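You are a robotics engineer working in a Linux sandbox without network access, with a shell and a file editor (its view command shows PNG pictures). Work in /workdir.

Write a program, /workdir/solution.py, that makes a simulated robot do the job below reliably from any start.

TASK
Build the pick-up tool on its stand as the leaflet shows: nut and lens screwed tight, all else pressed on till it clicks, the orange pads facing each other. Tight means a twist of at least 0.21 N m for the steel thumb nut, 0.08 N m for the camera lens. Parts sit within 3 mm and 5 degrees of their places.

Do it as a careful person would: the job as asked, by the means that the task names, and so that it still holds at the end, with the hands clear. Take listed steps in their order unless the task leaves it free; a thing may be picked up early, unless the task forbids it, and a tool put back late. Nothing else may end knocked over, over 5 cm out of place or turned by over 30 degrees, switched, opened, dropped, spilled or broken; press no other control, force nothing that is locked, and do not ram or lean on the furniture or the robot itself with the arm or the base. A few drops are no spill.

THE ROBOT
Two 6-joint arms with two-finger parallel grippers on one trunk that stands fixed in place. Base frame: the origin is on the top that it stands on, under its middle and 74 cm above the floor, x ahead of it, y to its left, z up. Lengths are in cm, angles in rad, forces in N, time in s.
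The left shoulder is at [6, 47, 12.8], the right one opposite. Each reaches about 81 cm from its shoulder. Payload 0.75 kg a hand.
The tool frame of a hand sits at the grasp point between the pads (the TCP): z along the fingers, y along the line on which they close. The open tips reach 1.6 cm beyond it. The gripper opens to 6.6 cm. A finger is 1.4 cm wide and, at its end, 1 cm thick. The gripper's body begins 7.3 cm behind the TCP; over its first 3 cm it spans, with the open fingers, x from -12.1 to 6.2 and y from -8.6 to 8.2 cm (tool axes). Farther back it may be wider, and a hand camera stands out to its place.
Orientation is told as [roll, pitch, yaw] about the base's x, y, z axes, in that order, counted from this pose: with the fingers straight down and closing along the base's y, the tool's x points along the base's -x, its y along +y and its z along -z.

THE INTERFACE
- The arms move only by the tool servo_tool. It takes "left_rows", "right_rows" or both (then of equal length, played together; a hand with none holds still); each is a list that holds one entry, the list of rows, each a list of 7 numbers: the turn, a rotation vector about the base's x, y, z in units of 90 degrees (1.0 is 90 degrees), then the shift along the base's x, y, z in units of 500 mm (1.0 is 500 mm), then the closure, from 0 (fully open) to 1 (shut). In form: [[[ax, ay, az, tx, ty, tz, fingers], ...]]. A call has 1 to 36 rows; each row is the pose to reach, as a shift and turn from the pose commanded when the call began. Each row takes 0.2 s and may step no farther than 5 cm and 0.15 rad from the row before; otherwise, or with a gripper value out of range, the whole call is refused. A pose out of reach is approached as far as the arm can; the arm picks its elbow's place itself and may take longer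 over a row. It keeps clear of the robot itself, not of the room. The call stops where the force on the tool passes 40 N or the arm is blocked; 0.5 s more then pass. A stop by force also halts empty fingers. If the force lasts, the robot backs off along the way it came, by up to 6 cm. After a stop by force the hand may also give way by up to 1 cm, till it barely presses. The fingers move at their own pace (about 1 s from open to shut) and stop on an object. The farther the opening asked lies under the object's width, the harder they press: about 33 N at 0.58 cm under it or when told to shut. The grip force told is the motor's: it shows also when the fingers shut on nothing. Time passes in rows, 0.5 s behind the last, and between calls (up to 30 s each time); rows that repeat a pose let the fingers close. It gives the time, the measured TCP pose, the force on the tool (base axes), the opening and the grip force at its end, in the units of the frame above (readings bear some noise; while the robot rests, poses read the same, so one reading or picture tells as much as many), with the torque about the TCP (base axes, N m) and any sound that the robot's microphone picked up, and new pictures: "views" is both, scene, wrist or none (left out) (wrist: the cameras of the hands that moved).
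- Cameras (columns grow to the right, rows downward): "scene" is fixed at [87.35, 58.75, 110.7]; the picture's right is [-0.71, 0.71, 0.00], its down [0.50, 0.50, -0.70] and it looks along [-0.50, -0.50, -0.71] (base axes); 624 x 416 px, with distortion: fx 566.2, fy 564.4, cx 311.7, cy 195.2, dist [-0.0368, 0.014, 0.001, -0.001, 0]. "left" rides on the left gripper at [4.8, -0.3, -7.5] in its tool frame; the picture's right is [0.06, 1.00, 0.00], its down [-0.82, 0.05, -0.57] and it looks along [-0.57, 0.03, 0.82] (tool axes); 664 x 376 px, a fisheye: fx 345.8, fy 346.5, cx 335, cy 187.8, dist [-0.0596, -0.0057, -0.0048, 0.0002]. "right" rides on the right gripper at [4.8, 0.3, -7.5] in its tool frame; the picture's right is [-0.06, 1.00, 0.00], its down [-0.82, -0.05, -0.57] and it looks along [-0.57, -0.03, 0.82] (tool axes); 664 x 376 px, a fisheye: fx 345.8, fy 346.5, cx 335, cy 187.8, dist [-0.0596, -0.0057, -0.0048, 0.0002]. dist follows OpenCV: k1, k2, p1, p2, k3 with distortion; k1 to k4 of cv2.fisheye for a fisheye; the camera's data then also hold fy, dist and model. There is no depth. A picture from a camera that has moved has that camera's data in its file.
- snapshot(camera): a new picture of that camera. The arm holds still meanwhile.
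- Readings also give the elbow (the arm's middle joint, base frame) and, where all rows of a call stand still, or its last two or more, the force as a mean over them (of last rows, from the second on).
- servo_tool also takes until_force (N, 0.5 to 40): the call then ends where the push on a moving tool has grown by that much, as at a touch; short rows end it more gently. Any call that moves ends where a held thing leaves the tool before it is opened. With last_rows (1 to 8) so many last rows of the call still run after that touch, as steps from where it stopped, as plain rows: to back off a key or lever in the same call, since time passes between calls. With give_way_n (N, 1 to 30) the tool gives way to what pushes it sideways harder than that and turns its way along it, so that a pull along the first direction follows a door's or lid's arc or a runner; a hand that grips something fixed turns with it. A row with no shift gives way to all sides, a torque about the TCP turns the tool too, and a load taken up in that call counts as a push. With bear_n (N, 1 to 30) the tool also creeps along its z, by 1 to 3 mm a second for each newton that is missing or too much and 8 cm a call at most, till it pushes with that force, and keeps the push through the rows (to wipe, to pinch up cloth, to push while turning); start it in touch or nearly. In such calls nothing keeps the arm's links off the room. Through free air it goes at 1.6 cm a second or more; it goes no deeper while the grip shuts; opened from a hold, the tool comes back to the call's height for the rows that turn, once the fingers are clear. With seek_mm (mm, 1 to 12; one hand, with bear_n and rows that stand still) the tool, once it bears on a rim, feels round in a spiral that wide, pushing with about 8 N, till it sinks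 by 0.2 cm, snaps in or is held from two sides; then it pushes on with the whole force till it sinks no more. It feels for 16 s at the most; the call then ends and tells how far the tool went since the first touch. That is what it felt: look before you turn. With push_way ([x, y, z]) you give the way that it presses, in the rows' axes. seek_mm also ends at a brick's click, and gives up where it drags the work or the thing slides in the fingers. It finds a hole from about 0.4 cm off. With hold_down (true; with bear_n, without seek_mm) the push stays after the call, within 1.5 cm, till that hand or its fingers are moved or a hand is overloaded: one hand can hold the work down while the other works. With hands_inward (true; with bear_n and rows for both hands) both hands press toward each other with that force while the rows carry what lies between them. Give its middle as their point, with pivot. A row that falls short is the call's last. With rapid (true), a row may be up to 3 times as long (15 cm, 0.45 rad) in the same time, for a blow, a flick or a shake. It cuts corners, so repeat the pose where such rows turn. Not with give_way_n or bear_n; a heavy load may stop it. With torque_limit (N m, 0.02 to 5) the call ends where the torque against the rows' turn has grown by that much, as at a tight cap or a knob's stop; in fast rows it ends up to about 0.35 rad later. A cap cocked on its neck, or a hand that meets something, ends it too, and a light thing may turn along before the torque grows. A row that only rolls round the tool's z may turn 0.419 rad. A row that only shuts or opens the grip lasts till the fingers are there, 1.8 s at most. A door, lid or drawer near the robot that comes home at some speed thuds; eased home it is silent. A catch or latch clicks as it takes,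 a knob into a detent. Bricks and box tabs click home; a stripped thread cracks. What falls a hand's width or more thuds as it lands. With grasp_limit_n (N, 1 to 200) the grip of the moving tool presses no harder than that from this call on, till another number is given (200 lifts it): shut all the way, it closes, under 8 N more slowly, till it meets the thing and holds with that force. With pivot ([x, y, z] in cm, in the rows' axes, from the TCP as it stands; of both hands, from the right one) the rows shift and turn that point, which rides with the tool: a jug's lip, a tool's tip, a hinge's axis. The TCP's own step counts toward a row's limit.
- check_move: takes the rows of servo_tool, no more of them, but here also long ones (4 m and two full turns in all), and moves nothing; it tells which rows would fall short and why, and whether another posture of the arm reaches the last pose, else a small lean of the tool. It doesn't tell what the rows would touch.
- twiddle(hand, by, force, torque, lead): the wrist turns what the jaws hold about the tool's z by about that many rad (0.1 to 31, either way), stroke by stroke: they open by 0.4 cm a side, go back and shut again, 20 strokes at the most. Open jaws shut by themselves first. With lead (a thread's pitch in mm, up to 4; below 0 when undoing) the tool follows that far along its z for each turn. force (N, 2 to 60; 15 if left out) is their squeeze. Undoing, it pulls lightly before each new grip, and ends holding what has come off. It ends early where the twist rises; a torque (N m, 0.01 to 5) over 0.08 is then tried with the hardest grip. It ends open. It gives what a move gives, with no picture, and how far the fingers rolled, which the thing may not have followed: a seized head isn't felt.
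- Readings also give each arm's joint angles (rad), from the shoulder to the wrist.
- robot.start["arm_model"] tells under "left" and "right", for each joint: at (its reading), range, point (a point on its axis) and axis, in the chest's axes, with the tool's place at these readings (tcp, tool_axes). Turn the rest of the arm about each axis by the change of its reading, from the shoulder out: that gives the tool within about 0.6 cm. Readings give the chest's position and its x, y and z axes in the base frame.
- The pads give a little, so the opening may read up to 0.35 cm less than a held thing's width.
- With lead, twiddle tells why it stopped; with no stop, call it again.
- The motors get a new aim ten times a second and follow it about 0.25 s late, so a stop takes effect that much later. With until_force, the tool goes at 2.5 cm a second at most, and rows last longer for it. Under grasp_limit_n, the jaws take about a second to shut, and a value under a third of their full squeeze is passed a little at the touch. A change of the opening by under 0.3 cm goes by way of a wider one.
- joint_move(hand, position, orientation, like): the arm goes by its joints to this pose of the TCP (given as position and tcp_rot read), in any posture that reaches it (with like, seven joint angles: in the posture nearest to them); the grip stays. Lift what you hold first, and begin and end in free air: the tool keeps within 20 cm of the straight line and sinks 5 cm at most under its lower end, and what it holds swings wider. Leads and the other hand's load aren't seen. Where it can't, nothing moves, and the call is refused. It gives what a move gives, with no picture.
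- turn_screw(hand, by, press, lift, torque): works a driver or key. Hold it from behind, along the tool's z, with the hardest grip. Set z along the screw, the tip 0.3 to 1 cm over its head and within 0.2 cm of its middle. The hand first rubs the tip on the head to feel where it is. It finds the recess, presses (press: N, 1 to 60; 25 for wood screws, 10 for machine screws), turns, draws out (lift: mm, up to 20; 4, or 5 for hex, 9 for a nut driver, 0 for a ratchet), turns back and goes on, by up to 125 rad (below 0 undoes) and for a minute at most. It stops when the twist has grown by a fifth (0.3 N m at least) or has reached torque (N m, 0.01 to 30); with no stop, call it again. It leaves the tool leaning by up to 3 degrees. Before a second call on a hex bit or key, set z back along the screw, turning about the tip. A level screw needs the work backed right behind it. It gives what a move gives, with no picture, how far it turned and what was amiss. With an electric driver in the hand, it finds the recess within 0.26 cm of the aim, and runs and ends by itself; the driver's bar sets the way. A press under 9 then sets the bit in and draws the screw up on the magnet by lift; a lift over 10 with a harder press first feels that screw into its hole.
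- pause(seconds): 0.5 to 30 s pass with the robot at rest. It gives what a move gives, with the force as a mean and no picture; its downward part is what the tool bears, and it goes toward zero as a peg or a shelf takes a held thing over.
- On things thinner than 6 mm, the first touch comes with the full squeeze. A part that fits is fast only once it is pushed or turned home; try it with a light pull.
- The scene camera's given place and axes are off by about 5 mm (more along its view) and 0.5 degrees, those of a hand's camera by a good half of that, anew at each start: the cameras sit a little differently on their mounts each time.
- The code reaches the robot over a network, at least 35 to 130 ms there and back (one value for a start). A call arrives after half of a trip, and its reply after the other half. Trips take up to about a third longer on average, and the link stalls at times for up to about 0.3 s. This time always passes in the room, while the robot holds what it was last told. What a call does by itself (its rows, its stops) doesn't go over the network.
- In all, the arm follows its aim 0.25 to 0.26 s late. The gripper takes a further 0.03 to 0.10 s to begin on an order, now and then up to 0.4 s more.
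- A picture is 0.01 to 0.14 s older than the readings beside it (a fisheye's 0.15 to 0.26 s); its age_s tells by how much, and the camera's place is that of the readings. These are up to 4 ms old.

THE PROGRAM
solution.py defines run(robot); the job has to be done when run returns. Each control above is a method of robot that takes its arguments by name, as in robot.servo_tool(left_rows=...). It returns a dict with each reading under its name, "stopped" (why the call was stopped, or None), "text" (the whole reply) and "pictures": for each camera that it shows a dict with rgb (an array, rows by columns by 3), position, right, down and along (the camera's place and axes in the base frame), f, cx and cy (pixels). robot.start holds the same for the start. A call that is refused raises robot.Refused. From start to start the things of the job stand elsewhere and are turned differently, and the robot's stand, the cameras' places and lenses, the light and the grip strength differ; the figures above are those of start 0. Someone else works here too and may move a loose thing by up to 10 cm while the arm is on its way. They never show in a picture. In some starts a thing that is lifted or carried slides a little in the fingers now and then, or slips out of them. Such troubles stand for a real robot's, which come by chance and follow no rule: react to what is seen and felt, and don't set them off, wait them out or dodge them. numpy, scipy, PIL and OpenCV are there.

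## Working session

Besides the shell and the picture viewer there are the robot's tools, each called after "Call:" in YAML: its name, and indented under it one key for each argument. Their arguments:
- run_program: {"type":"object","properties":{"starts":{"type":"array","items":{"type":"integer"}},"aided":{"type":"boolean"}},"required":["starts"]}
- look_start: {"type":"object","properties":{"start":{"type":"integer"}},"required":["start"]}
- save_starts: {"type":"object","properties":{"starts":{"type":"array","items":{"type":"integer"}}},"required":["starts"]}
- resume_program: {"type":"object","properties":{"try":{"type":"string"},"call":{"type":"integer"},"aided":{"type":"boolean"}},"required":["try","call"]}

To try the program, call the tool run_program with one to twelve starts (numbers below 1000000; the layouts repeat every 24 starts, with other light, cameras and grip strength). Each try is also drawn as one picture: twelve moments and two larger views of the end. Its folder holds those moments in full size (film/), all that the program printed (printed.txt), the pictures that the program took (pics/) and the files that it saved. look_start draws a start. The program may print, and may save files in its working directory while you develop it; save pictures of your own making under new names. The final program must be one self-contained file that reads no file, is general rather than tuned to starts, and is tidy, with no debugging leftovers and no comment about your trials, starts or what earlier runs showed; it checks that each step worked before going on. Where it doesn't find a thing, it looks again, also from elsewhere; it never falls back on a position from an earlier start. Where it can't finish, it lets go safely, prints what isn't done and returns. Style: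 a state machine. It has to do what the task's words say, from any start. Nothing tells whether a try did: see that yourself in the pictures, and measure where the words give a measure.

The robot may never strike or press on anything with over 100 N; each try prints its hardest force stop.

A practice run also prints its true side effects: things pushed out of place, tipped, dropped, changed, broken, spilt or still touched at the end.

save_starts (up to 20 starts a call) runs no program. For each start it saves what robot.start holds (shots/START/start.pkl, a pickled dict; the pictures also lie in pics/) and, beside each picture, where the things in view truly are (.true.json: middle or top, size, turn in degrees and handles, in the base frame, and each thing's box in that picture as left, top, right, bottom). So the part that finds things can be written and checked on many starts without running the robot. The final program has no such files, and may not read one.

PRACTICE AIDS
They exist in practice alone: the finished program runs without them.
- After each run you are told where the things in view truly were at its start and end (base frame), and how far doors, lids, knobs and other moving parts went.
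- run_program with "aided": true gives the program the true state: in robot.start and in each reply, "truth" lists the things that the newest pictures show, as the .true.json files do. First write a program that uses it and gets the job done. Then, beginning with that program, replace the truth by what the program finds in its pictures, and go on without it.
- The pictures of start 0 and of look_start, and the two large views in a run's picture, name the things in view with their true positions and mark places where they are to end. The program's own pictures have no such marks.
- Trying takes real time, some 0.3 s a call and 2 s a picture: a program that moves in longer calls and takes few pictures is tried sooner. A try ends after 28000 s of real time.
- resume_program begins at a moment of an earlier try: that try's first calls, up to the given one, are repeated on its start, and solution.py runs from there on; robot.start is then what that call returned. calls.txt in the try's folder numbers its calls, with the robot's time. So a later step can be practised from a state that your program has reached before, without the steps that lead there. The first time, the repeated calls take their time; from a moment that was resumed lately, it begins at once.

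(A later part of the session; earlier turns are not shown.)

```bash
cd /workdir; cat src/j_job.py
```

```text
# ----------------------------------------------------------------------------------------
# The job, as a state machine
# ----------------------------------------------------------------------------------------

Step = namedtuple("Step", "kind base place")
STEPS = [
    Step("plate", "stand", flat(0, 0, STAND_TOP)),
    Step("nut", "stand", flat(0, 0, STAND_TOP + 2.4)),
    Step("blue coupling", "plate", flat(0.8, -3.8, 0.8)),
    Step("red coupling", "plate", flat(-2.6, -3.8, 0.8)),
    Step("vacuum block", "plate", flat(6.2, 3.3, 0.8)),
    Step("gripper body", "plate", flat(6.2, -1.8, 0.8)),
    Step("camera", "plate", flat(-6.6, 0, 0.8)),
    Step("lens", "camera", flat(0, 0, 4.45)),
    Step("cup", "vacuum block", flat(-1.6, 0, 5.45)),
    Step("cup", "vacuum block", flat(1.6, 0, 5.45)),
    Step("finger", "gripper body", flat(-1.6, 0, 4.05)),
    Step("finger", "gripper body", flat(1.6, 0, 4.05, np.pi)),
    Step("ring light", "lens", flat(0, 0, 2.05)),
    Step("diffuser", "ring light", flat(0, 0, 0.9)),
]

State = Enum("State", "SURVEY SEARCH CHOOSE PICK SET_DOWN INSERT CHECK PRESS TIGHTEN RESEAT RECOVER PARK END")


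class Job:
    """Each state is a method that does its work and gives the next state; any trouble leads to RECOVER."""

    MOST_TROUBLES, MOST_TRIES, MOST_RESEATS = 16, 5, 14
    SQUEEZES = (6, 9, 14, HARD)

    def __init__(self, robot):
        self.cell = Cell(robot)
        self.mounted, self.spots, self.reseats = [], [], []
        self.plan = self.home = self.handled = None
        self.troubles = self.moves = self.tries = self.pushes = self.snaps = 0
        self.surveyed = self.tight = False

    def run(self, state=State.SURVEY):
        while state is not State.END:
            try:
                state = getattr(self, state.name.lower())()
            except (Trouble, self.cell.robot.Refused) as trouble:
                print(f"Trouble: {trouble}.")
                self.troubles += 1
                state = State.RECOVER if self.troubles < self.MOST_TROUBLES + 4 else State.END
        left = [step.kind for step in STEPS[len(self.mounted):]]
        if left:
            print("Not mounted:", ", ".join(left))
        if self.unclipped() > 0:
            print("Not all the mounted parts are clicked in.")
        elif not left:
            print("The tool is built.")

    def unclipped(self):
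        """How many of the mounted parts have come unclipped, by the sounds that were heard."""
        return sum(clicks(part.kind) for part in self.mounted) - sum(arm.snaps - arm.pops for arm in self.cell.arms)

    def is_fast(self):
        """Whether the part in work has been turned tight or has clicked, if it needs to."""
        kind = self.plan.part.kind
        return self.tight if kind in THREADS else not clicks(kind) or self.plan.arm.snaps > self.snaps

    def lose(self, part):
        """Gives up the belief on where a part is, so that it will be searched for."""
        if part in self.cell.things:
            self.cell.drop(part)
            self.spots.append(part.at[:3, 3] * (1, 1, 0))

    def survey(self):
        self.cell.survey()
        self.surveyed = True
        return State.SEARCH

    def search(self):
        self.plan, spots, self.spots = None, self.spots, []
        needed = [kind for step in STEPS[len(self.mounted):][:1] for kind in (step.kind, step.base)]
        self.cell.search(needed, spots)
        if needed and not (self.loose_parts() and self.cell.all_of(needed[1])):
            print("Not found:", ", ".join(self.cell.missing()))
            return State.PARK
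        return State.CHOOSE

    def loose_parts(self):
        """The parts at hand for the next step."""
        return [part for part in self.cell.all_of(STEPS[len(self.mounted)].kind) if part not in self.mounted]

    def seat(self, ahead=0):
        step = STEPS[len(self.mounted) + ahead]
        return Seat(self.cell.all_of(step.base)[0], step.place)

    def plan_for(self, part, ahead=0):
        return Planner(self.cell, part).mounting(self.seat(ahead), 5 + 8 * self.moves)

    def sequel_cost(self, plan):
        """The cost of mounting the other part of a pair after the one of this plan."""
        part = plan.part
        at, part.at = part.at, self.seat().at()
        sequel = self.plan_for(next(other for other in self.loose_parts() if other is not part), 1)
        part.at = at
        return sequel.cost if sequel else 99

    def as_built(self, count):
        """Stand-ins for the parts of the first steps, in the places that they are to have."""
        things = self.cell.all_of("stand")
        for step in STEPS[:count]:
            base = next(thing for thing in things if thing.kind == step.base)
            things.append(Thing(step.kind, base.at @ step.place, base))
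        return things[1:]

    def rescue(self):
        """A plan to move a part from where the tool, as it grows, would keep the hands off it; if there is one."""
        cell = self.cell
        for kind, count in {step.kind: count for count, step in enumerate(STEPS) if count}.items():
            for part in (part for part in cell.all_of(kind) if gap(part, cell.all_of("stand")[0]) < 6):
                later, planner = Planner(cell, part, self.as_built(count)).gripping(), Planner(cell, part)
                cost = later.cost if later else np.inf
                now = planner.gripping() if cost > 11 else None
                if now and now.cost < cost - 4 and (plan := planner.best_allowed(planner.movings([]))):
                    return plan
        return None

    def choose(self):
        self.plan = None
        if self.unclipped() <= 0:
            self.reseats = []
        elif len(self.reseats) < self.MOST_RESEATS:
            return State.RESEAT
        if len(self.mounted) == len(STEPS) or self.troubles >= self.MOST_TROUBLES:
            return State.PARK
        self.plan = self.rescue() if not self.mounted and self.moves < 4 else None
        if self.plan:
            return State.PICK
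        parts = self.loose_parts()
        plans = list(filter(None, map(self.plan_for, parts)))
        if not plans:
            self.troubles += 3
            for part in parts:
                self.lose(part)
            raise Trouble(f"no hand can get at the {parts[0].kind}")
        self.plan = priced(plans, self.sequel_cost)[0] if len(plans) > 1 else plans[0]
        return State.PICK

    def pick(self):
        self.handled = self.plan.part
        self.handled.base = None
        if self.handled.kind == "plate" and self.plan.seat.base:
            self.cell.preview(self.plan)
        self.cell.grasp(self.plan, self.handled.merit - 0.07 - 0.04 * min(self.troubles, 4))
        self.home, self.tries = Seat(None, self.handled.at), 0
        self.cell.lift(self.plan)
        return State.INSERT if self.plan.seat.base else State.SET_DOWN

    def set_down(self):
        self.cell.set_down(self.plan.arm, self.plan.seat)
        self.lose(self.plan.part)
        self.troubles, self.moves = self.troubles + 1, self.moves + 1
        return State.SEARCH

    def insert(self):
        """Each further try with the same grip aims a little to another side of the seat."""
        cell, arm, part, seat = self.cell, self.plan.arm, self.plan.part, self.plan.seat
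        self.pushes, self.snaps, self.tight = 0, arm.snaps, False
        aside = turn(Z * 2.4 * self.troubles) @ X * 0.13 * (self.tries > 0)
        cell.insert(arm, Seat(seat.base, seat.place @ pose(aside)))
        cell.withdraw(arm, cell.let_go(arm, seat, resting_height(part.kind)))
        return State.CHECK

    def check(self):
        """A part that sits in its place is made fast if it is not yet; any other is taken up anew."""
        part, fast = self.plan.part, self.is_fast()
        height, least = (0.3, 0.25) if fast else (HANDLING[part.kind].inside + 0.1, GOOD_FIT)
        if fast:
            self.cell.rest_on(part, self.plan.seat)
        if not self.cell.sits(self.plan.arm, part, self.plan.seat, height, least) or not fast and self.pushes == 2:
            print(f"Trouble: the {part.kind} does not sit in its place.")
            self.troubles, part.base = self.troubles + 2, None
            if part.support < GOOD_FIT:
                self.lose(part)
            return State.SEARCH
        if not fast:
            return State.TIGHTEN if part.kind in THREADS else State.PRESS
        self.cell.rest_on(part, self.plan.seat)
        self.mounted.append(part)
        self.troubles, self.moves, self.cell.failed = 0, 0, []
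        return State.SEARCH

    def press(self):
        self.pushes += 1
        self.cell.push_home(self.plan.arm, self.plan.part)
        return State.CHECK

    def tighten(self):
        self.cell.screw(self.plan.arm, self.plan.part, self.plan.seat)
        self.tight = True
        return State.CHECK

    def reseat(self):
        """Tries the clipped parts in turn with ever firmer grips, first the lowest under the part that was handled last."""
        clipped, stack = [part for part in self.mounted if clicks(part.kind)], self.handled.stack()

        def rank(part):
            unlikely = 2.5 * (len(part.stack()) > 3) if part in stack else 4 + max(0, gap(part, self.handled))
            return unlikely + self.reseats.count(part)

        part = min(clipped, key=rank)
        squeeze = HARD if part.kind in STIFF else self.SQUEEZES[self.reseats.count(part) % len(self.SQUEEZES)]
        self.reseats.append(part)
        planner = Planner(self.cell, part)
        overhung = any(other.kind == "ring light" and part in other.stack()[:-1] for other in clipped)
        plan = planner.ducking() if overhung else planner.gripping()
        if plan and self.cell.reseat(plan, squeeze):
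            self.reseats[-1] = None
        return State.CHOOSE

    def recover(self):
        cell, plan = self.cell, self.plan
        for arm in cell.arms:
            cell.back_off(arm)
        if plan and plan.arm.held:
            self.tries += 1
            if self.tries >= self.MOST_TRIES or self.troubles >= self.MOST_TROUBLES or 0 < plan.part.support < HELD_FIT:
                self.plan = plan._replace(seat=self.home)
                cell.failed.append((plan.arm, self.home.at() @ plan.grip))
            return State.INSERT if self.plan.seat.base else State.SET_DOWN
        if self.troubles >= self.MOST_TROUBLES:
            return State.PARK
        if plan and plan.part in cell.things:
            if plan.part.base:
                return State.CHECK
            cell.failed.append((plan.arm, plan.part.at @ plan.grip))
            self.lose(plan.part)
        return State.SEARCH if self.surveyed else State.SURVEY

    def park(self):
        for arm in self.cell.arms:
            self.cell.park(arm)
        return State.END


def run(robot):
    Job(robot).run()
```

```bash
cd /workdir; cat src/i_cell.py
```

```text
# ----------------------------------------------------------------------------------------
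# The skills of the hands
# ----------------------------------------------------------------------------------------

TOUCH, GENTLE, HARD = 2, 3.5, 200
STIFF = ("blue coupling", "red coupling", "ring light")
LOOKOUTS = [(22, 10, 40), (18, 26, 40), (22, 34, -40), (18, 18, -140)]


def resting_height(kind):
    """How far above its seat a part is let go."""
    return THREADS[kind].start if kind in THREADS else 0.0


def clicks(kind):
    return kind != "plate" and kind not in THREADS


class Cell(World):
    def __init__(self, robot):
        super().__init__(robot)
        self.failed = []

    def travel(self, arm, goal):
        self.make_way(arm)
        self.go(arm, goal)

    def make_way(self, arm):
        for other in self.arms:
            if other is not arm:
                self.park(other)

    def park(self, arm):
        goal = downward(28, 40 * arm.sign, 22, 0)
        if np.linalg.norm((arm.tool - goal)[:3, 3]) > 3:
            self.go(arm, goal)

    def go(self, arm, goal):
        path = next(filter(arm.can_follow, routes(arm, within_reach(arm, goal), self.obstacles())), None)
        if path is None:
            raise Trouble(f"the {arm.side} hand has no way there")
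        if not arm.follow(path, holds=2):
            raise Trouble(f"the {arm.side} arm stopped on its way")
        if np.abs(arm.aim - arm.q).max() > 0.06:
            arm.sag = np.clip(arm.sag, -0.02, 0.02)
            arm.reset_aim()
            arm.glide(within_reach(arm, goal), 0.5, holds=2)

    def allowed(self, arm, tool, slack=0.0):
        """Whether the robot's guard against meeting itself lets the arm come down to a pose, and so far round it."""
        self.make_way(arm)
        around = [arm.joints(flat(*(slack * turn(Z * angle) @ (1, 0, -0.7))) @ tool) for angle in QUARTERS if slack]
        for via in ([], [downward(26, 20 * arm.sign, 22, 0)]):
            stops = [within_reach(arm, raised(end, max(0, 20 - end[2, 3]))) for end in (arm.tool, *via, tool)]
            path = arm.paced(arm.q, [arm.joints(stop) for stop in stops], 2) + arm.line(tool, 2, stops[-1])
            if arm.can_follow(path, around):
                return True
        return False

    # Looking

    def lookouts(self, sweep):
        """Poses from which the hands' cameras see the whole bench; each sweep looks from elsewhere."""
        for arm in self.arms:
            for x, y, yaw in LOOKOUTS[::arm.sign]:
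                yield arm, downward(x + 2 * sweep, (y - 4 * sweep) * arm.sign, 26 - 2 * sweep,
                                    (yaw + (0, -35, 25)[sweep]) * arm.sign * DEG, 22 * DEG)

    def survey(self):
        shots, sighted = [], set()
        for arm, goal in self.lookouts(0):
            self.travel(arm, goal)
            view = arm.look()
            if arm not in sighted and sight_fingers(arm, view):
                sighted.add(arm)
            self.discover(arm, view)
            shots.append(Shot(arm, arm.q, view))
        self.prune()
        self.surroundings = Surroundings(shots, self.things + self.fixtures[:1], self.fixtures[1:])
        self.follow_up(shots)
        self.surroundings = Surroundings(shots, self.things + self.fixtures[:1], self.fixtures[1:])

    def look_at(self, spot, distance, leans=(20, 8, -6), unlike=None):
        """Takes a picture of a spot with the hand that gets there most easily, from elsewhere than another shot."""
        obstacles, choices = self.obstacles(), []
        for arm, yaw, lean, back in product(self.arms, ROUND[::2], leans, (0, 7)):
            tool = downward(0, 0, 0, yaw, lean * DEG)
            tool[:3, 3] = spot - apply(tool, arm.mount[:3, 3] + (distance + back) * np.array([-0.34, 0, 0.94]))
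            cost, eye = hand_cost(arm, tool, FULL_OPENING, obstacles), apply(tool, arm.mount[:3, 3])
            hand = apply(tool, np.vstack([jaw_points(FULL_OPENING), BODY_POINTS]))
            if cost < 12 and min(self.surroundings.room(hand), obstacles.room(hand)) > 2:
                cost += back / 2 + (leans[0] - lean) / 15 + np.abs(arm.joints(tool) - arm.q).max() / 2
                cost += 6 * (obstacles.room(np.linspace(spot, eye, 16)[2:]) < 0.5)
                cost += max(0, 12 - np.linalg.norm(eye - unlike.camera()[:3, 3])) / 3 if unlike else 0
                choices.append((cost, arm, tool))
        for _, arm, tool in sorted(choices, key=lambda choice: choice[0])[:16]:
            if self.allowed(arm, tool):
                arm.set_jaws(FULL_OPENING)
                self.travel(arm, tool)
                return [self.observe(arm)]
        return []

    def inspect(self, spot, distance, hints, least):
        """Looks at a spot from above and aslant, and notes the missing things that both pictures bear out."""
        for shot in self.look_at(spot, distance):
            scan = self.scan(shot)
            guesses = scan.reweigh(hints, 8, 0.5) + scan.guesses(self.missing(), least - 0.15)
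            guesses = [guess for guess in guesses if guess[0] > least - 0.07 and near(guess, spot) and self.vacant(*guess[1:])]
            for other in self.look_at(spot, distance, (-14, -2, 10), shot) if guesses else ():
                guesses = [((first[0] + second[0]) / 2, *first[1:]) for first, second in zip(guesses, self.scan(other).reweigh(guesses, 3, 0.2))]
            for merit, kind, at in distinct(guesses, least):
                if self.vacant(kind, at):
                    self.add(kind, at, resting_doubt(at, 2, 4, 0.25, 0.15)).merit = min(merit, SURE)

    def follow_up(self, shots, least=SURE - 0.03):
        """Takes a close look at whatever the pictures hint at of the missing things, however they lie."""
        hints, tried = [hint for shot in shots for hint in self.scan(shot).guesses(self.missing(), least - 0.15)], []
        for hint in distinct(hints, 0):
            _, kind, at = hint
            if len(tried) < 2 + len(shots) // 2 and self.vacant(kind, at) and not any(near(hint, spot) for spot in tried):
                tried.append(apply(at, SHAPES[kind].middle))
                close = sorted((hint for hint in hints if near(hint, tried[-1])), key=lambda hint: -hint[0])
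                self.inspect(tried[-1], 19 + SHAPES[kind].radius, close[:4], least)

    def search(self, kinds, spots):
        """Looks about the spots for whatever is missing, then all over the bench while one of these kinds is.

        Each sweep is content with a fainter likeness.
        """
        for spot in spots:
            if self.missing():
                self.follow_up(self.look_at(spot, 30))
        for sweep in range(3):
            shots = []
            for arm, goal in self.lookouts(sweep):
                if set(kinds) & set(self.missing()) and self.allowed(arm, goal):
                    self.travel(arm, goal)
                    shots.append(self.observe(arm))
                    self.follow_up(shots[-1:], SURE + 0.05)
            if set(kinds) & set(self.missing()):
                self.follow_up(shots, SURE - 0.07 * (sweep + 1))

    # Picking and putting

    def clearance(self, part, tool):
        """How far the jaws must rise from a pose to be clear of a part."""
        return top_of(part.shape, part.at) - apply(tool, jaw_points(2))[:, 2].min()

    def overhead(self, tool, least, room=1.5):
        """The hand lifted from a pose by at least so much, and till it has this room to open wide among the things."""
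        obstacles = self.obstacles()
        poses = [above(tool, least + more) for more in range(12)]
        return next((at for at in poses if obstacles.room(apply(at, jaw_points(FULL_OPENING))) > room), poses[-1])

    def preview(self, plan):
        """Sights a seat with the empty hand, from where it will later hold a part that hides the seat."""
        plan.arm.set_jaws(FULL_OPENING)
        for height in (6, 2):
            self.travel(plan.arm, plan.seat.at(HANDLING[plan.part.kind].entry + height) @ plan.grip)
            self.observe(plan.arm)

    def grasp(self, plan, least, squeeze=HARD):
        """Brings the open jaws round a part, making sure on the way that it is still there, and shuts them."""
        arm, part = plan.arm, plan.part
        clear = self.clearance(part, part.at @ plan.grip)
        arm.set_jaws(FULL_OPENING)
        self.travel(arm, self.overhead(part.at @ plan.grip, clear + 4, 2.7))
        if self.merit(self.observe(arm, [part]), part) < least:
            raise Trouble(f"the {part.kind} is not where it was")
        arm.grip(plan.width + 1.2)
        arm.glide(above(part.at @ plan.grip, clear + 0.7), 0.8, holds=2)
        if self.merit(self.observe(arm), part) < least - 0.3:
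            raise Trouble(f"the {part.kind} is not where it was")
        arm.glide(part.at @ plan.grip, 0.25)
        if arm.reply["stopped"] or np.linalg.norm(arm.miss(part.at @ plan.grip)) > 0.55:
            raise Trouble(f"the hand did not get down to the {part.kind}")
        arm.grip(0, grasp_limit_n=squeeze)
        if abs(arm.opening - plan.width + 0.1) > 0.45:
            raise Trouble(f"the grip on the {part.kind} failed")

    def lift(self, plan):
        arm, part = plan.arm, plan.part
        part.at = inverse(arm.tool) @ part.at
        part.at[1, 3] -= (part.at @ plan.grip)[1, 3]
        part.holder, part.base, arm.held, arm.width = arm, None, part, arm.opening
        carry = adjoint(inverse(part.at))
        self.belief.reset(part, carry @ spread([0.7, 1.5, 1], [0.12, 0.05, 0.12]) @ carry.T)
        arm.glide(raised(arm.tool, 3), 0.8)

    def holding(self, arm, seat, height=0.0):
        """The hand's pose that has the held part at a height above its seat."""
        return seat.at(height) @ inverse(arm.held.at)

    def height(self, arm, seat):
        return -arm.miss(self.holding(arm, seat))[2]

    def set_down(self, arm, seat):
        """Puts the held part on the bench."""
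        self.travel(arm, self.holding(arm, seat, 3))
        self.observe(arm)
        arm.hover(self.holding(arm, seat), 0.8)
        arm.sink(self.holding(arm, seat, -0.3), 0.6)
        self.withdraw(arm, self.let_go(arm, seat))

    def insert(self, arm, seat):
        """Puts the held part on its counterpart and presses it as far as the grip allows.

        A part that goes on another that is only clipped in is held gently: when it snaps home out of a
        hard grip, it jerks the other loose.
        """
        part, snaps = arm.held, arm.snaps
        how, delicate = HANDLING[part.kind], seat.base.kind not in ("stand", "plate")
        level = how.entry - 0.7 if part.kind == "plate" else resting_height(part.kind) - 0.15
        self.travel(arm, self.holding(arm, seat, how.entry + 3))
        if delicate:
            arm.grip(0, grasp_limit_n=GENTLE)
        self.observe(arm)
        arm.hover(self.holding(arm, seat, level), how.entry - level + 1.1)
        self.observe(arm)
        arm.sink(self.holding(arm, seat, level), how.entry - level - 0.15)
        if part.kind == "plate" and self.height(arm, seat) < how.entry - 0.3:
            arm.glide(self.holding(arm, seat), 0.12)
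            arm.sink(self.holding(arm, seat, 0.1), how.entry)
        elif clicks(part.kind) and not delicate and arm.snaps == snaps and self.height(arm, seat) < how.entry + 0.2:
            arm.press(self.holding(arm, seat, -0.3), 18)
        if arm.snaps == snaps:
            self.observe(arm)
            miss = arm.miss(self.holding(arm, seat))
            if -miss[2] > how.inside or np.hypot(*miss[:2]) > 0.25 or clicks(part.kind) and not how.pressing:
                raise Trouble(f"the {part.kind} does not go in")

    def let_go(self, arm, seat, height=0.0):
        """Opens the jaws a little, leaving the held part at a height above its seat; gives the part."""
        part = arm.part_with()
        self.rest_on(part, seat, height)
        arm.grip(arm.opening + 1.1)
        return part

    def rest_on(self, part, seat, height=0.0):
        if seat.base:
            part.at = seat.at(height) @ flat(0, 0, 0, yaw_of(inverse(seat.at()) @ part.at) * (symmetry(part.kind) > 4))
        part.base = seat.base
        self.belief.reset(part, spread(1, 0.1))

    def withdraw(self, arm, part):
        arm.glide(self.overhead(arm.tool, self.clearance(part, arm.tool) + 1.5), 0.7, holds=2)

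    def push_home(self, arm, part):
        """Presses with the fingertips on top of a part that is below them."""
        snaps = arm.snaps
        arm.grip(HANDLING[part.kind].pressing)
        lowest_edge = (0.25 + np.clip(-4 * arm.tool[2, 0], -0.6, 0.6), 0, TIP)
        goal = arm.reaching(apply(part.at, Z * part.shape.high[2]), lowest_edge)
        arm.hover(goal, 1.0)
        arm.sink(raised(goal, -0.5), 0.5)
        if arm.snaps == snaps:
            arm.press(raised(goal, -0.9), 21)
        arm.rise(2.5)
        arm.glide(self.overhead(goal, 2.5), 0.7)
        arm.grip(FULL_OPENING)

    def sits(self, arm, part, seat, height, least):
        """Whether the hand's camera shows a part on its seat, or no more than a height above it, with the least support."""
        tall = part.shape.high[2]
        for rise in (0, 4):
            if rise:
                arm.glide(within_reach(arm, above(arm.tool, rise)), holds=2)
            shot = self.observe(arm, [part])
            off = inverse(seat.at()) @ part.at
            top = apply(off, Z * tall) - Z * tall
            if (np.hypot(*top[:2]) < 0.25 + 0.04 * tall and top[2] < height and tilt_of(off) < (4 + 16 / part.shape.radius) * DEG
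                    and (part.support > least or self.merit(shot, part) > 0.7)):
                return True
        return False

    def back_off(self, arm):
        """Frees a hand from whatever it has met; a part that it carries stays in it."""
        if arm.closure > 0.95:
            arm.grip(0 if arm.held else arm.opening + 1.1, grasp_limit_n=HARD)
        if arm.tool[2, 3] < 18:
            arm.glide(within_reach(arm, (raised if arm.held else above)(arm.tool, 4)), 0.5, holds=2)

    def reseat(self, plan, squeeze):
        """Holds a mounted part and slides the hand down on it; true if it clicked."""
        arm, snaps = plan.arm, plan.arm.snaps
        self.grasp(plan, 0.5, squeeze)
        goal = raised(arm.tool, -0.35)
        if arm.snaps == snaps:
            arm.sink(goal, 1)
        if arm.snaps == snaps and squeeze == HARD:
            arm.press(raised(goal, -0.4), 18)
        arm.grip(plan.width + 1.2)
        self.withdraw(arm, plan.part)
        return arm.snaps > snaps

    # Screwing

    def stroke_range(self, arm, part):
        """Between which angles the wrist can roll round a part that stands between the open jaws."""
        obstacles = self.obstacles(part)

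        def crowding(q):
            tool = arm.tool_at(q)
            return hand_cost(arm, tool, arm.opening, obstacles) - min(strain(arm, tool), 99)

        for most in (3, 1, 0.3, np.inf):
            ends = []
            for step in np.outer((-0.1, 0.1), np.eye(6)[5]):
                q = arm.q
                while crowding(q + step) < most:
                    q = q + step
                ends.append(q)
            if ends[1][5] - ends[0][5] > 1.2 and arm.can_follow(arm.paced(arm.q, ends)):
                return max(ends[0][5], -2.8), min(ends[1][5], 2.8)
        raise Trouble(f"the hand has no room to turn the {part.kind}")

    def wind_back(self, arm, part, angle):
        """Rolls the open jaws to an angle and lets them down round a part, so that the arm will follow its thread."""
        lifted = arm.aim + arm.nudge(Z * 1.5)
        roll = np.eye(6)[5] * (angle - arm.aim[5])
        arm.play([lifted, lifted + roll, arm.aim + arm.nudge(Z * 0.4) + roll])
        if not arm.sink(arm.reaching(apply(part.at, Z * HANDLING[part.kind].tips))):
            raise Trouble(f"the hand did not get down to the {part.kind}")

    def stroke(self, arm, angle, rows, squeeze, twist):
        """Grips a part, turns it clockwise under a light push and eases off; gives the angle and whether it resisted."""
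        rest, start = arm.aim, arm.q[5]
        arm.grip(0, grasp_limit_n=TOUCH)
        arm.ramp(rest + arm.load(-Z * 7), 2, 0, grasp_limit_n=squeeze)
        arm.roll(angle, rows, torque_limit=twist)
        resisted, angle = "torque" in (arm.reply["stopped"] or ""), arm.q[5] - start
        arm.ramp(np.r_[rest[:5], arm.q[5]], 1, 0)
        return angle, resisted

    def screw(self, arm, part, seat):
        """Turns a part that stands below the open jaws till it resists the full twist twice running."""
        thread, opening = THREADS[part.kind], arm.opening
        length, twists = 2 * np.pi * thread.start / thread.pitch, thread.tight
        upright = downward(*apply(part.at, Z * (HANDLING[part.kind].tips + TIP)), yaw_of(arm.tool @ pose(rotation=DOWN)))
        arm.hover(upright, 0.4)
        low, high = self.stroke_range(arm, part)
        turned, resistances = 0.0, 0
        while turned < length + 20:
            part.at = seat.at(max(0, thread.start * (1 - turned / length)))
            self.wind_back(arm, part, low)
            if resistances or turned > length + 5:
                angle, resisted = self.stroke(arm, 1.0, 25, thread.hard, twists[0])
                if not resisted and turned > length:
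                    twists = twists[1:] or twists
            else:
                angle, resisted = self.stroke(arm, high - low, 1, thread.squeeze, thread.snug)
            arm.grip(opening)
            turned, resistances = turned + max(angle, 0.5), (resistances + 1) * resisted
            if resistances == 3:
                part.at = seat.at()
                return self.withdraw(arm, part)
        raise Trouble(f"the {part.kind} does not get tight")
```

```bash
cd /workdir; cat src/h_plan.py src/i_plan.py
```

```text
# ----------------------------------------------------------------------------------------
# Room for the hand, reach, routes and the choice of grips
# ----------------------------------------------------------------------------------------

JOINT_LOW = np.array([-2.95, -1.75, 0.25, -2.9, 0.2, -2.9])
JOINT_HIGH = np.array([2.95, 1.18, 2.86, 2.9, 2.14, 2.9])
ROUND = np.arange(24) * 15 * DEG
HALVES, QUARTERS = ROUND[::12], ROUND[::6]

# How a part is gripped (height of the fingertips on it, yaws of the hand); the turns that leave it looking the
# same; how far above its seat it first meets its counterpart, and below what height it is surely in; and the
# opening with which the fingertips can press on its top.
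Handling = namedtuple("Handling", "tips yaws turns entry inside pressing")
HANDLING = {
    "plate": Handling(1.05, ROUND, [0.0], 3.7, 0.8, None),
    "nut": Handling(0.6, ROUND, ROUND, 1.25, 0.95, None),
    "blue coupling": Handling(0.9, ROUND, ROUND, 0.9, 0.75, 0.1),
    "red coupling": Handling(0.9, ROUND, ROUND, 0.9, 0.75, 0.1),
    "vacuum block": Handling(1.0, QUARTERS, HALVES, 0.6, 0.3, None),
    "gripper body": Handling(1.8, QUARTERS, HALVES, 0.6, 0.3, None),
    "camera": Handling(2.2, QUARTERS, QUARTERS, 0.6, 0.3, None),
    "lens": Handling(0.85, ROUND, ROUND, 0.55, 0.48, None),
    "cup": Handling(0.5, ROUND, ROUND, 0.7, 0.55, 0.1),
    "finger": Handling(2.2, QUARTERS, [0.0], 0.8, 0.6, 0.1),
    "ring light": Handling(0.25, ROUND, ROUND, 1.5, 1.1, 4.0),
    "diffuser": Handling(0.25, ROUND, ROUND, 0.7, 0.55, 4.0),
}
HANDLES = {"plate": Shape(disc("alu", 3.8, 0, 2.4))}
LYING_GRIPS = {"finger": 3.55, "blue coupling": 1.8, "red coupling": 1.8, "cup": 1.4, "gripper body": 3.0, "camera": 3.2}

# How far above its seat a screwed part's thread starts, and its pitch; the squeeze and the twist for running
# it down; the squeeze and the twists to try for in tightening it.
Thread = namedtuple("Thread", "start pitch squeeze snug hard tight")
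THREADS = {"nut": Thread(0.6, 0.1, 18, 0.08, 200, (0.26, 0.24, 0.22)), "lens": Thread(0.3, 0.1, 7, 0.05, 14, (0.11, 0.1, 0.09))}


def downward(x, y, z, yaw, lean=0.0):
    """A tool pose with the camera looking along the yaw; a positive lean swings the fingers back toward it."""
    return pose((x, y, z), turn(Z * yaw) @ turn(Y * lean) @ DOWN)


def raised(p, height):
    return flat(0, 0, height) @ p


def above(tool, height):
    """The hand lifted, and drawn back along its fingers if it leans so that its camera would lose sight of what is below."""
    back = tool[:3, 2] * (1, 1, 0) / max(-tool[2, 2], 0.65)
    return pose(height * (Z - back * (tool[2, 0] < 0))) @ tool


def top_of(shape, at):
    return at[2, 3] - shape.lowest(-at[:3, :3])


def span(shape, grip):
    """Where the two pads of a hand meet a shape, along the line on which they close."""
    pad = apply(grip, [(x, 0, z) for x in np.linspace(-0.6, 0.6, 5) for z in np.linspace(-0.6, TIP - 0.05, 12)])
    eyes = apply(grip, [(0, -200, 0), (0, 200, 0)])
    return [side * 200 * (1 - shape.cast(eye, pad - eye)[0].min()) for side, eye in zip((-1, 1), eyes)]


def grips(kind, at, lean):
    """The hand's poses, in a part's frame, that take it as it stands or lies; each with the width held."""
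    how, shape, axis = HANDLING[kind], SHAPES[kind], at[:3, 2]
    floor = at[2, 3] + shape.lowest(at[:3, :3])
    if abs(axis[2]) > 0.8:
        height = how.tips + 0.7 if axis[2] > 0 else max(shape.middle[2], shape.high[2] - 1.5)
        ways = [(yaw + yaw_of(at), height) for yaw in how.yaws]
    else:
        heights = [LYING_GRIPS.get(kind, how.tips + 0.7), 0.9 * shape.middle[2]]
        ways = product(QUARTERS + np.arctan2(axis[1], axis[0]), heights)
    for yaw, height in ways:
        tool = downward(*apply(at, (0, 0, height)), yaw, lean) @ flat(0, 0, 0.7 - TIP)
        tool = raised(tool, max(0, floor + 0.15 - apply(tool, jaw_points(2))[:, 2].min()))
        low, high = span(HANDLES.get(kind, shape), inverse(at) @ tool)
        if 0.5 < high - low < FULL_OPENING - 0.6:
            yield inverse(at) @ tool @ flat(0, (low + high) / 2), high - low


@cache
def jaw_points(opening):
    points = []
    for z in (TIP, 0.9, 0.0, -1.2, -2.4, -3.6, -4.8, -6.0):
        up = TIP - z
        thickness = np.clip(0.3 + 0.6 * up, 1.0, 3.4)
        xs = np.linspace(min(-0.7, -0.1 - 0.17 * up), 0.9 + (0.24 if z > -3.6 else 0.32) * up, 4)
        points += [(x, side * (opening / 2 + y), z) for x in xs for y in np.linspace(0, thickness, 4) for side in (-1, 1)]
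    return np.array(points)


BODY_POINTS = np.array([(x, y, z) for z, pitch in ((-7.3, 1.6), (-11.0, 3.3))
                        for xs, ys in (((-12.1, 6.2), (-3.0, 3.0)), ((-3.0, 3.3), (-8.6, 8.6)))
                        for x in spaced(*xs, pitch) for y in spaced(*ys, pitch)]
                       + [(x, y, z) for z in (-14, -17, -20) for x in (-3.5, 0, 3.5) for y in (-3.5, 0, 3.5)])


def forearm_points(arm, q):
    elbow, wrist = chain(arm.shoulder, q)[1][2:4]
    return np.linspace(wrist, elbow, 16)[:10] - Z * 3.5


class Obstacles:
    """The things that a hand must keep off, and the surroundings that it should."""

    def __init__(self, things, surroundings):
        self.solids = [(*thing.footprint(), thing) for thing in things]
        self.surroundings = surroundings

    def room(self, points, stretch=1, guarded=0.0):
        """The least distance between the points and the things; the robot's own parts may count as farther off."""
        least = 9.0
        middle = (points.min(0) + points.max(0))[:2] / 2
        radius = np.linalg.norm(points[:, :2] - middle, axis=1).max()
        lowest = points[:, 2].min()
        for shape, at, thing in self.solids:
            if np.hypot(*(at[:2, 3] - middle)) < radius + shape.radius + 4 and lowest < at[2, 3] + shape.high[2] + 4:
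                local = apply(inverse(at), points)
                distance = shape.distance(local, stretch)
                if thing.base:
                    distance = np.where(local[:, 2] < 0, np.maximum(distance, -local[:, 2]), distance)
                least = min(least, distance.min() + guarded * (thing.kind in ("pole", "arm base")))
        return least


def strain(arm, tool):
    """A cost for the joints' nearness to their ends; infinite beyond them."""
    q = arm.joints(tool)
    margin = np.minimum(q - JOINT_LOW, JOINT_HIGH - q)
    if margin.min() < 0:
        return np.inf
    margin[2] = min(q[2] - JOINT_LOW[2], 5 * (JOINT_HIGH[2] - q[2]))
    return np.maximum(0, 1 - margin / (0.3, 0.1, 0.8, 0.3, 0.15, 0.8)) ** 2 @ (1, 1, 4, 1, 1, 1)


def hand_cost(arm, tool, opening, obstacles):
    """A cost for a pose of the hand among the obstacles; infinite where it cannot be."""
    cost = strain(arm, tool)
    body, jaws = apply(tool, BODY_POINTS), apply(tool, jaw_points(round(opening, 1)))
    if cost == np.inf or body[:, 2].min() < 0.3 or jaws[:, 2].min() < -0.1:
        return np.inf
    jaw_room = obstacles.room(jaws, 3, 1.5)
    if jaw_room < 0.05:
        return np.inf
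    forearm = forearm_points(arm, arm.joints(tool))
    body_room = min(obstacles.room(body, 1, 1.5), obstacles.room(forearm, 1, 1.5) - 1.5)
    if body_room < 1:
        return np.inf
    body_room = min(body_room, body[:, 2].min() + 1.5, obstacles.surroundings.room(np.vstack([body, forearm])))
    return cost + 9 * max(0, 1 - jaw_room / 1.1) ** 2 + 8 * max(0, 1 - body_room / 4) ** 2


def within_reach(arm, tool):
    """The pose, drawn toward the shoulder if the arm would be stretched there."""
    wrist = tool[:3, 3] - tool[:3, 2] * HAND - arm.shoulder
    allowed = np.sqrt(max(58.8 ** 2 - wrist[2] ** 2, 1.0))
    return flat(*wrist[:2] * min(0, allowed / np.hypot(*wrist[:2]) - 1)) @ tool


def routes(arm, goal, obstacles):
    """Paths of joint readings that take the hand and what it holds over the things to a pose, the best first."""
    points = np.vstack([jaw_points(round(arm.opening, 1))[::5], BODY_POINTS])
    if arm.held:
        points = np.vstack([points, apply(arm.held.at, arm.held.shape.hull)])

    def clearance(q):
        placed = apply(arm.tool_at(q), points)
        return min(obstacles.room(placed), obstacles.surroundings.room(placed), placed[:, 2].min())

    ends = [arm.tool, goal]
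    at_ends = [clearance(arm.joints(end)) for end in ends]

    def want(q):
        """How much nearer to the things a pose is than it should be, so far from the route's ends."""
        away = [np.linalg.norm((arm.tool_at(q) - end)[:2, 3]) for end in ends]
        return min(2.5, *(np.array(at_ends) + 0.4 * np.array(away))) - clearance(q)

    narrow = []
    for detour in (None, (26, 20), (24, 36)):
        for height in (0, 10, 14, 18, 22, 27):
            stops = [raised(end, max(0, height - end[2, 3])) for end in ends]
            if detour:
                middle = arm.tool_at((arm.q + arm.joints(goal)) / 2)
                stops.insert(1, pose((detour[0], detour[1] * arm.sign, max(height, 10)), middle[:3, :3]))
            stops = [within_reach(arm, stop) for stop in stops]
            across = arm.paced(arm.joints(stops[0]), [arm.joints(stop) for stop in stops[1:]], 0.8)
            path = arm.line(stops[0], 3.0) + across + arm.line(goal, 3.0, stops[-1])
            wanting = max(want(q) for q in path)
            if wanting < 0.2:
                yield path
            elif wanting < 2 and min(map(clearance, path)) > min(0.5, *at_ends) - 0.1:
                narrow.append((wanting + 0.2 * len(narrow), path))
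    yield from (path for _, path in sorted(narrow, key=lambda entry: entry[0]))
# ----------------------------------------------------------------------------------------
# Choosing the hand and the grip for a part
# ----------------------------------------------------------------------------------------


class Seat(namedtuple("Seat", "base place")):
    """A pose on a thing, or on the bench if there is no base."""

    def at(self, height=0.0):
        return raised(self.base.at @ self.place if self.base else self.place, height)

    def turned(self, angle):
        return Seat(self.base, self.place @ flat(0, 0, 0, angle))


Plan = namedtuple("Plan", "cost arm part grip width seat")
LEANS = (0, -12, 12, -24, 24, -36)
STEEP_LEANS = (28, 32, -48, -52, -56, -60)
NARROW = ("vacuum block", "gripper body", "finger")


def priced(plans, price):
    """The plans that have a price, with it added to their cost; the cheapest first."""
    plans = (plan._replace(cost=plan.cost + price(plan)) for plan in plans)
    return sorted((plan for plan in plans if plan.cost < np.inf), key=lambda plan: plan.cost)


def key_of(arm, tool):
    return (arm, *np.round(tool[:3].ravel(), 2))


@cache
def over_bench(lean):
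    """A leaning hand, as low as it may go."""
    tool = downward(0, 0, 0, 0, lean * DEG)
    return raised(tool, -min(apply(tool, jaw_points(2))[:, 2].min() - 0.1, apply(tool, BODY_POINTS)[:, 2].min() - 0.7))


def puttings(kind, grip):
    """The best way each to put a held part down so that it will stand, lie, or stay upside down: cost and pose."""
    shape, best = SHAPES[kind], {}
    rests = [(tilt_of(poses[0]), 10 * DEG) for poses in resting_poses(kind)]
    rests[0] = (0.0, max(4 * DEG, shape.tipping - 17 * DEG))
    for lean in range(-88, 37, 4):
        at = over_bench(lean) @ inverse(grip)
        for tilt, margin in rests:
            if abs(tilt_of(at) - tilt) < margin:
                drop, turnings = at[2, 3] + shape.lowest(at[:3, :3]), round(tilt / (90 * DEG))
                cost = 20 * turnings + abs(tilt_of(at) - tilt) / (4 * DEG) + 4 * max(drop, 0)
                if drop < 1.2 * shape.radius - 0.3 and cost < best.get(turnings, [np.inf])[0]:
                    best[turnings] = cost, flat(*-apply(at, shape.middle)[:2], max(-drop, 0)) @ at
    return best.values()


class Planner:
    """Plans for one part, among the things as they stand now and any that are still to come."""

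    def __init__(self, cell, part, to_come=()):
        self.cell, self.part, self.how = cell, part, HANDLING[part.kind]
        self.obstacles = cell.obstacles(more=to_come)
        self.picking_costs, self.onward_costs, self.verdicts = {}, {}, {}

    def mounting(self, seat, detour):
        """The best way to put the part on a seat, or to move it first if that saves more than the cost of a detour."""
        leans = LEANS[:1] if self.part.kind in THREADS else LEANS
        placings = priced(self.holds(flat(0, 0), leans, seat), self.placing_cost)
        turned = [plan._replace(grip=flat(0, 0, 0, angle) @ plan.grip, seat=seat.turned(-angle))
                  for plan in placings for angle in self.how.turns if tilt_of(self.part.at) < 30 * DEG]
        direct = self.best_allowed(priced(turned, self.picking_cost))
        if not placings or direct and direct.cost < placings[0].cost + detour + 4:
            return direct
        move = self.best_allowed(priced(self.movings(placings), lambda plan: detour))
        return min(filter(None, (direct, move)), key=lambda plan: plan.cost, default=None)

    def gripping(self):
        """The best way to grip the part where it is."""
        holds = self.holds(self.part.at, LEANS + STEEP_LEANS, Seat(None, self.part.at))
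        return self.best_allowed(priced(holds, self.picking_cost))

    def ducking(self):
        """The best way to grip the part where it is, from under a wider one that overhangs it."""
        holds = self.holds(self.part.at, STEEP_LEANS[2:], Seat(None, self.part.at))
        return self.best_allowed(priced([plan._replace(grip=plan.grip @ flat(0.9, 0)) for plan in holds], self.picking_cost))

    def holds(self, at, leans, seat=None):
        """The ways to hold the part if it stands so; leaning costs, and so does gripping a narrow part endwise."""
        kind = self.part.kind
        return [Plan(min((lean / 12) ** 2, abs(lean) / 6) + 3 * (kind in NARROW and at[2, 2] > 0.8 > abs(grip[1, 1])),
                     arm, self.part, grip, width, seat)
                for lean in leans for grip, width in grips(kind, at, lean * DEG) for arm in self.cell.arms]

    def picking_cost(self, plan):
        """The cost of taking the part so; dearer where a like try has failed."""
        tool = self.part.at @ plan.grip
        key = key_of(plan.arm, tool)
        if key not in self.picking_costs:
            failures = sum(arm is plan.arm and np.sum(was[:3, :3] * tool[:3, :3]) > 2.8 for arm, was in self.cell.failed)
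            opening = min(plan.width + 1.2, FULL_OPENING)
            self.picking_costs[key] = hand_cost(plan.arm, tool, opening, self.obstacles) + 3 * failures
        return self.picking_costs[key]

    def placing_cost(self, plan):
        """The cost of holding the part on its seat; the camera should see the stand, and a thread needs room to turn."""
        arm, kind, tool = plan.arm, self.part.kind, plan.seat.at() @ plan.grip
        cost = strain(arm, raised(tool, self.how.entry + 1))
        if cost == np.inf:
            return cost
        opening, obstacles = plan.width + 0.8, self.cell.obstacles(self.part, [Thing(kind, plan.seat.at())])
        cost += hand_cost(arm, tool, opening, obstacles)
        if plan.seat.base:
            points = [(x, y, STAND_TOP) for x in range(-9, 10, 3) for y in (-4, 0, 4)]
            pixels = arm.lens.project(apply(inverse(tool @ arm.mount) @ self.cell.all_of("stand")[0].at, points))
            cost += 1.5 * (1 - np.mean((pixels > (60, 0)).all(1) & (pixels < (600, 230)).all(1)))
        if plan.seat.base and kind in THREADS and cost < np.inf:
            cost += 3 * strain(arm, raised(tool, 2))
            cost += sum(hand_cost(arm, tool @ flat(0, 0, 0, roll), opening + 0.3, obstacles) for roll in (-0.9, 0.9)) / 4
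        return cost

    def guard_cost(self, arm, tool):
        """A cost for a pose that the robot's guard against meeting itself barely allows; infinite if it does not."""
        key = key_of(arm, tool)
        if key not in self.verdicts and len(self.verdicts) < 90:
            allowed = self.cell.allowed
            self.verdicts[key] = np.inf if not allowed(arm, tool) else 0 if allowed(arm, tool, 0.7) else 4
        return self.verdicts.get(key, np.inf)

    def best_allowed(self, plans):
        best = None
        for plan in plans:
            if best and plan.cost >= best.cost:
                break
            cost = plan.cost
            for at in (self.part.at, plan.seat.at()):
                cost += self.guard_cost(plan.arm, at @ plan.grip) if cost < np.inf else 0
            if cost < (best.cost if best else np.inf):
                best = plan._replace(cost=cost)
        return best

    def free_spots(self):
        """Spots all over the bench where the part can be put, each with a cost for its nearness to other things."""
        obstacles, spots = self.cell.obstacles(self.part), []
        grid = [np.array([[x, y, 0.2]]) for x in range(14, 37, 2) for y in range(-30, 31, 2)]
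        rooms = [min(obstacles.room(spot, 0.1), obstacles.surroundings.room(spot) - 4) - self.part.shape.radius for spot in grid]
        costs = [max(0, 6 - room) + np.hypot(spot[0, 0] - 24, spot[0, 1] / 2) / 10 for room, spot in zip(rooms, grid)]
        for k in np.argsort(costs):
            if rooms[k] > 1 and len(spots) < 14 and all(np.linalg.norm(grid[k][0, :2] - spot) > 5 for _, spot in spots):
                spots.append((costs[k], grid[k][0, :2]))
        return spots

    def onward_cost(self, spot, at, stands, placings):
        """How hard it would be to go on from where the part is put down: to mount it, or else to stand it up."""
        yaw = yaw_of(at) if stands else np.arctan2(at[1, 2], at[0, 2])
        key = (*spot, round(yaw / (15 * DEG)), stands)
        if key not in self.onward_costs:
            if stands:
                period = 2 * np.pi / len(self.how.turns)
                yaws = [yaw + period * round(wrap(yaw_of(plan.seat.at()) - yaw) / period) for plan in placings]
                costs = [plan.cost + strain(plan.arm, flat(*spot, 0, yaw) @ plan.grip) for plan, yaw in zip(placings, yaws)]
            else:
                costs = [hand_cost(arm, downward(*spot, 2, yaw, 28 * DEG), 3, self.obstacles) for arm in self.cell.arms]
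            self.onward_costs[key] = min(min(costs, default=0), 40)
        return self.onward_costs[key]

    def movings(self, placings):
        """The ways to put the part on a free spot, more upright than it is if that can be, and handy for what follows."""
        placings = [plan for arm in self.cell.arms for plan in [plan for plan in placings if plan.arm is arm][:6]]
        picks = priced(self.holds(self.part.at, LEANS + STEEP_LEANS), self.picking_cost)
        ways = sorted(((plan.cost + cost, at, plan) for plan in picks for cost, at in puttings(self.part.kind, plan.grip)),
                      key=lambda way: way[0])
        spots, plans, taken = self.free_spots(), [], []
        for cost, at, plan in ways:
            if taken.count(plan.arm) < 6 and len(self.verdicts) < 70 and self.guard_cost(plan.arm, self.part.at @ plan.grip) < np.inf:
                taken.append(plan.arm)
                for crowding, spot in spots:
                    for place in (flat(*spot, 0, yaw) @ at for yaw in ROUND[::2]):
                        if strain(plan.arm, place @ plan.grip) < 5:
                            onward = self.onward_cost(spot, place, cost - plan.cost < 20, placings)
                            plans.append(plan._replace(cost=cost + crowding + onward, seat=Seat(None, place)))
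        likely = sorted(plans, key=lambda plan: plan.cost + 2 * strain(plan.arm, plan.seat.place @ plan.grip))
        return priced(likely[:250], self.placing_cost)
```

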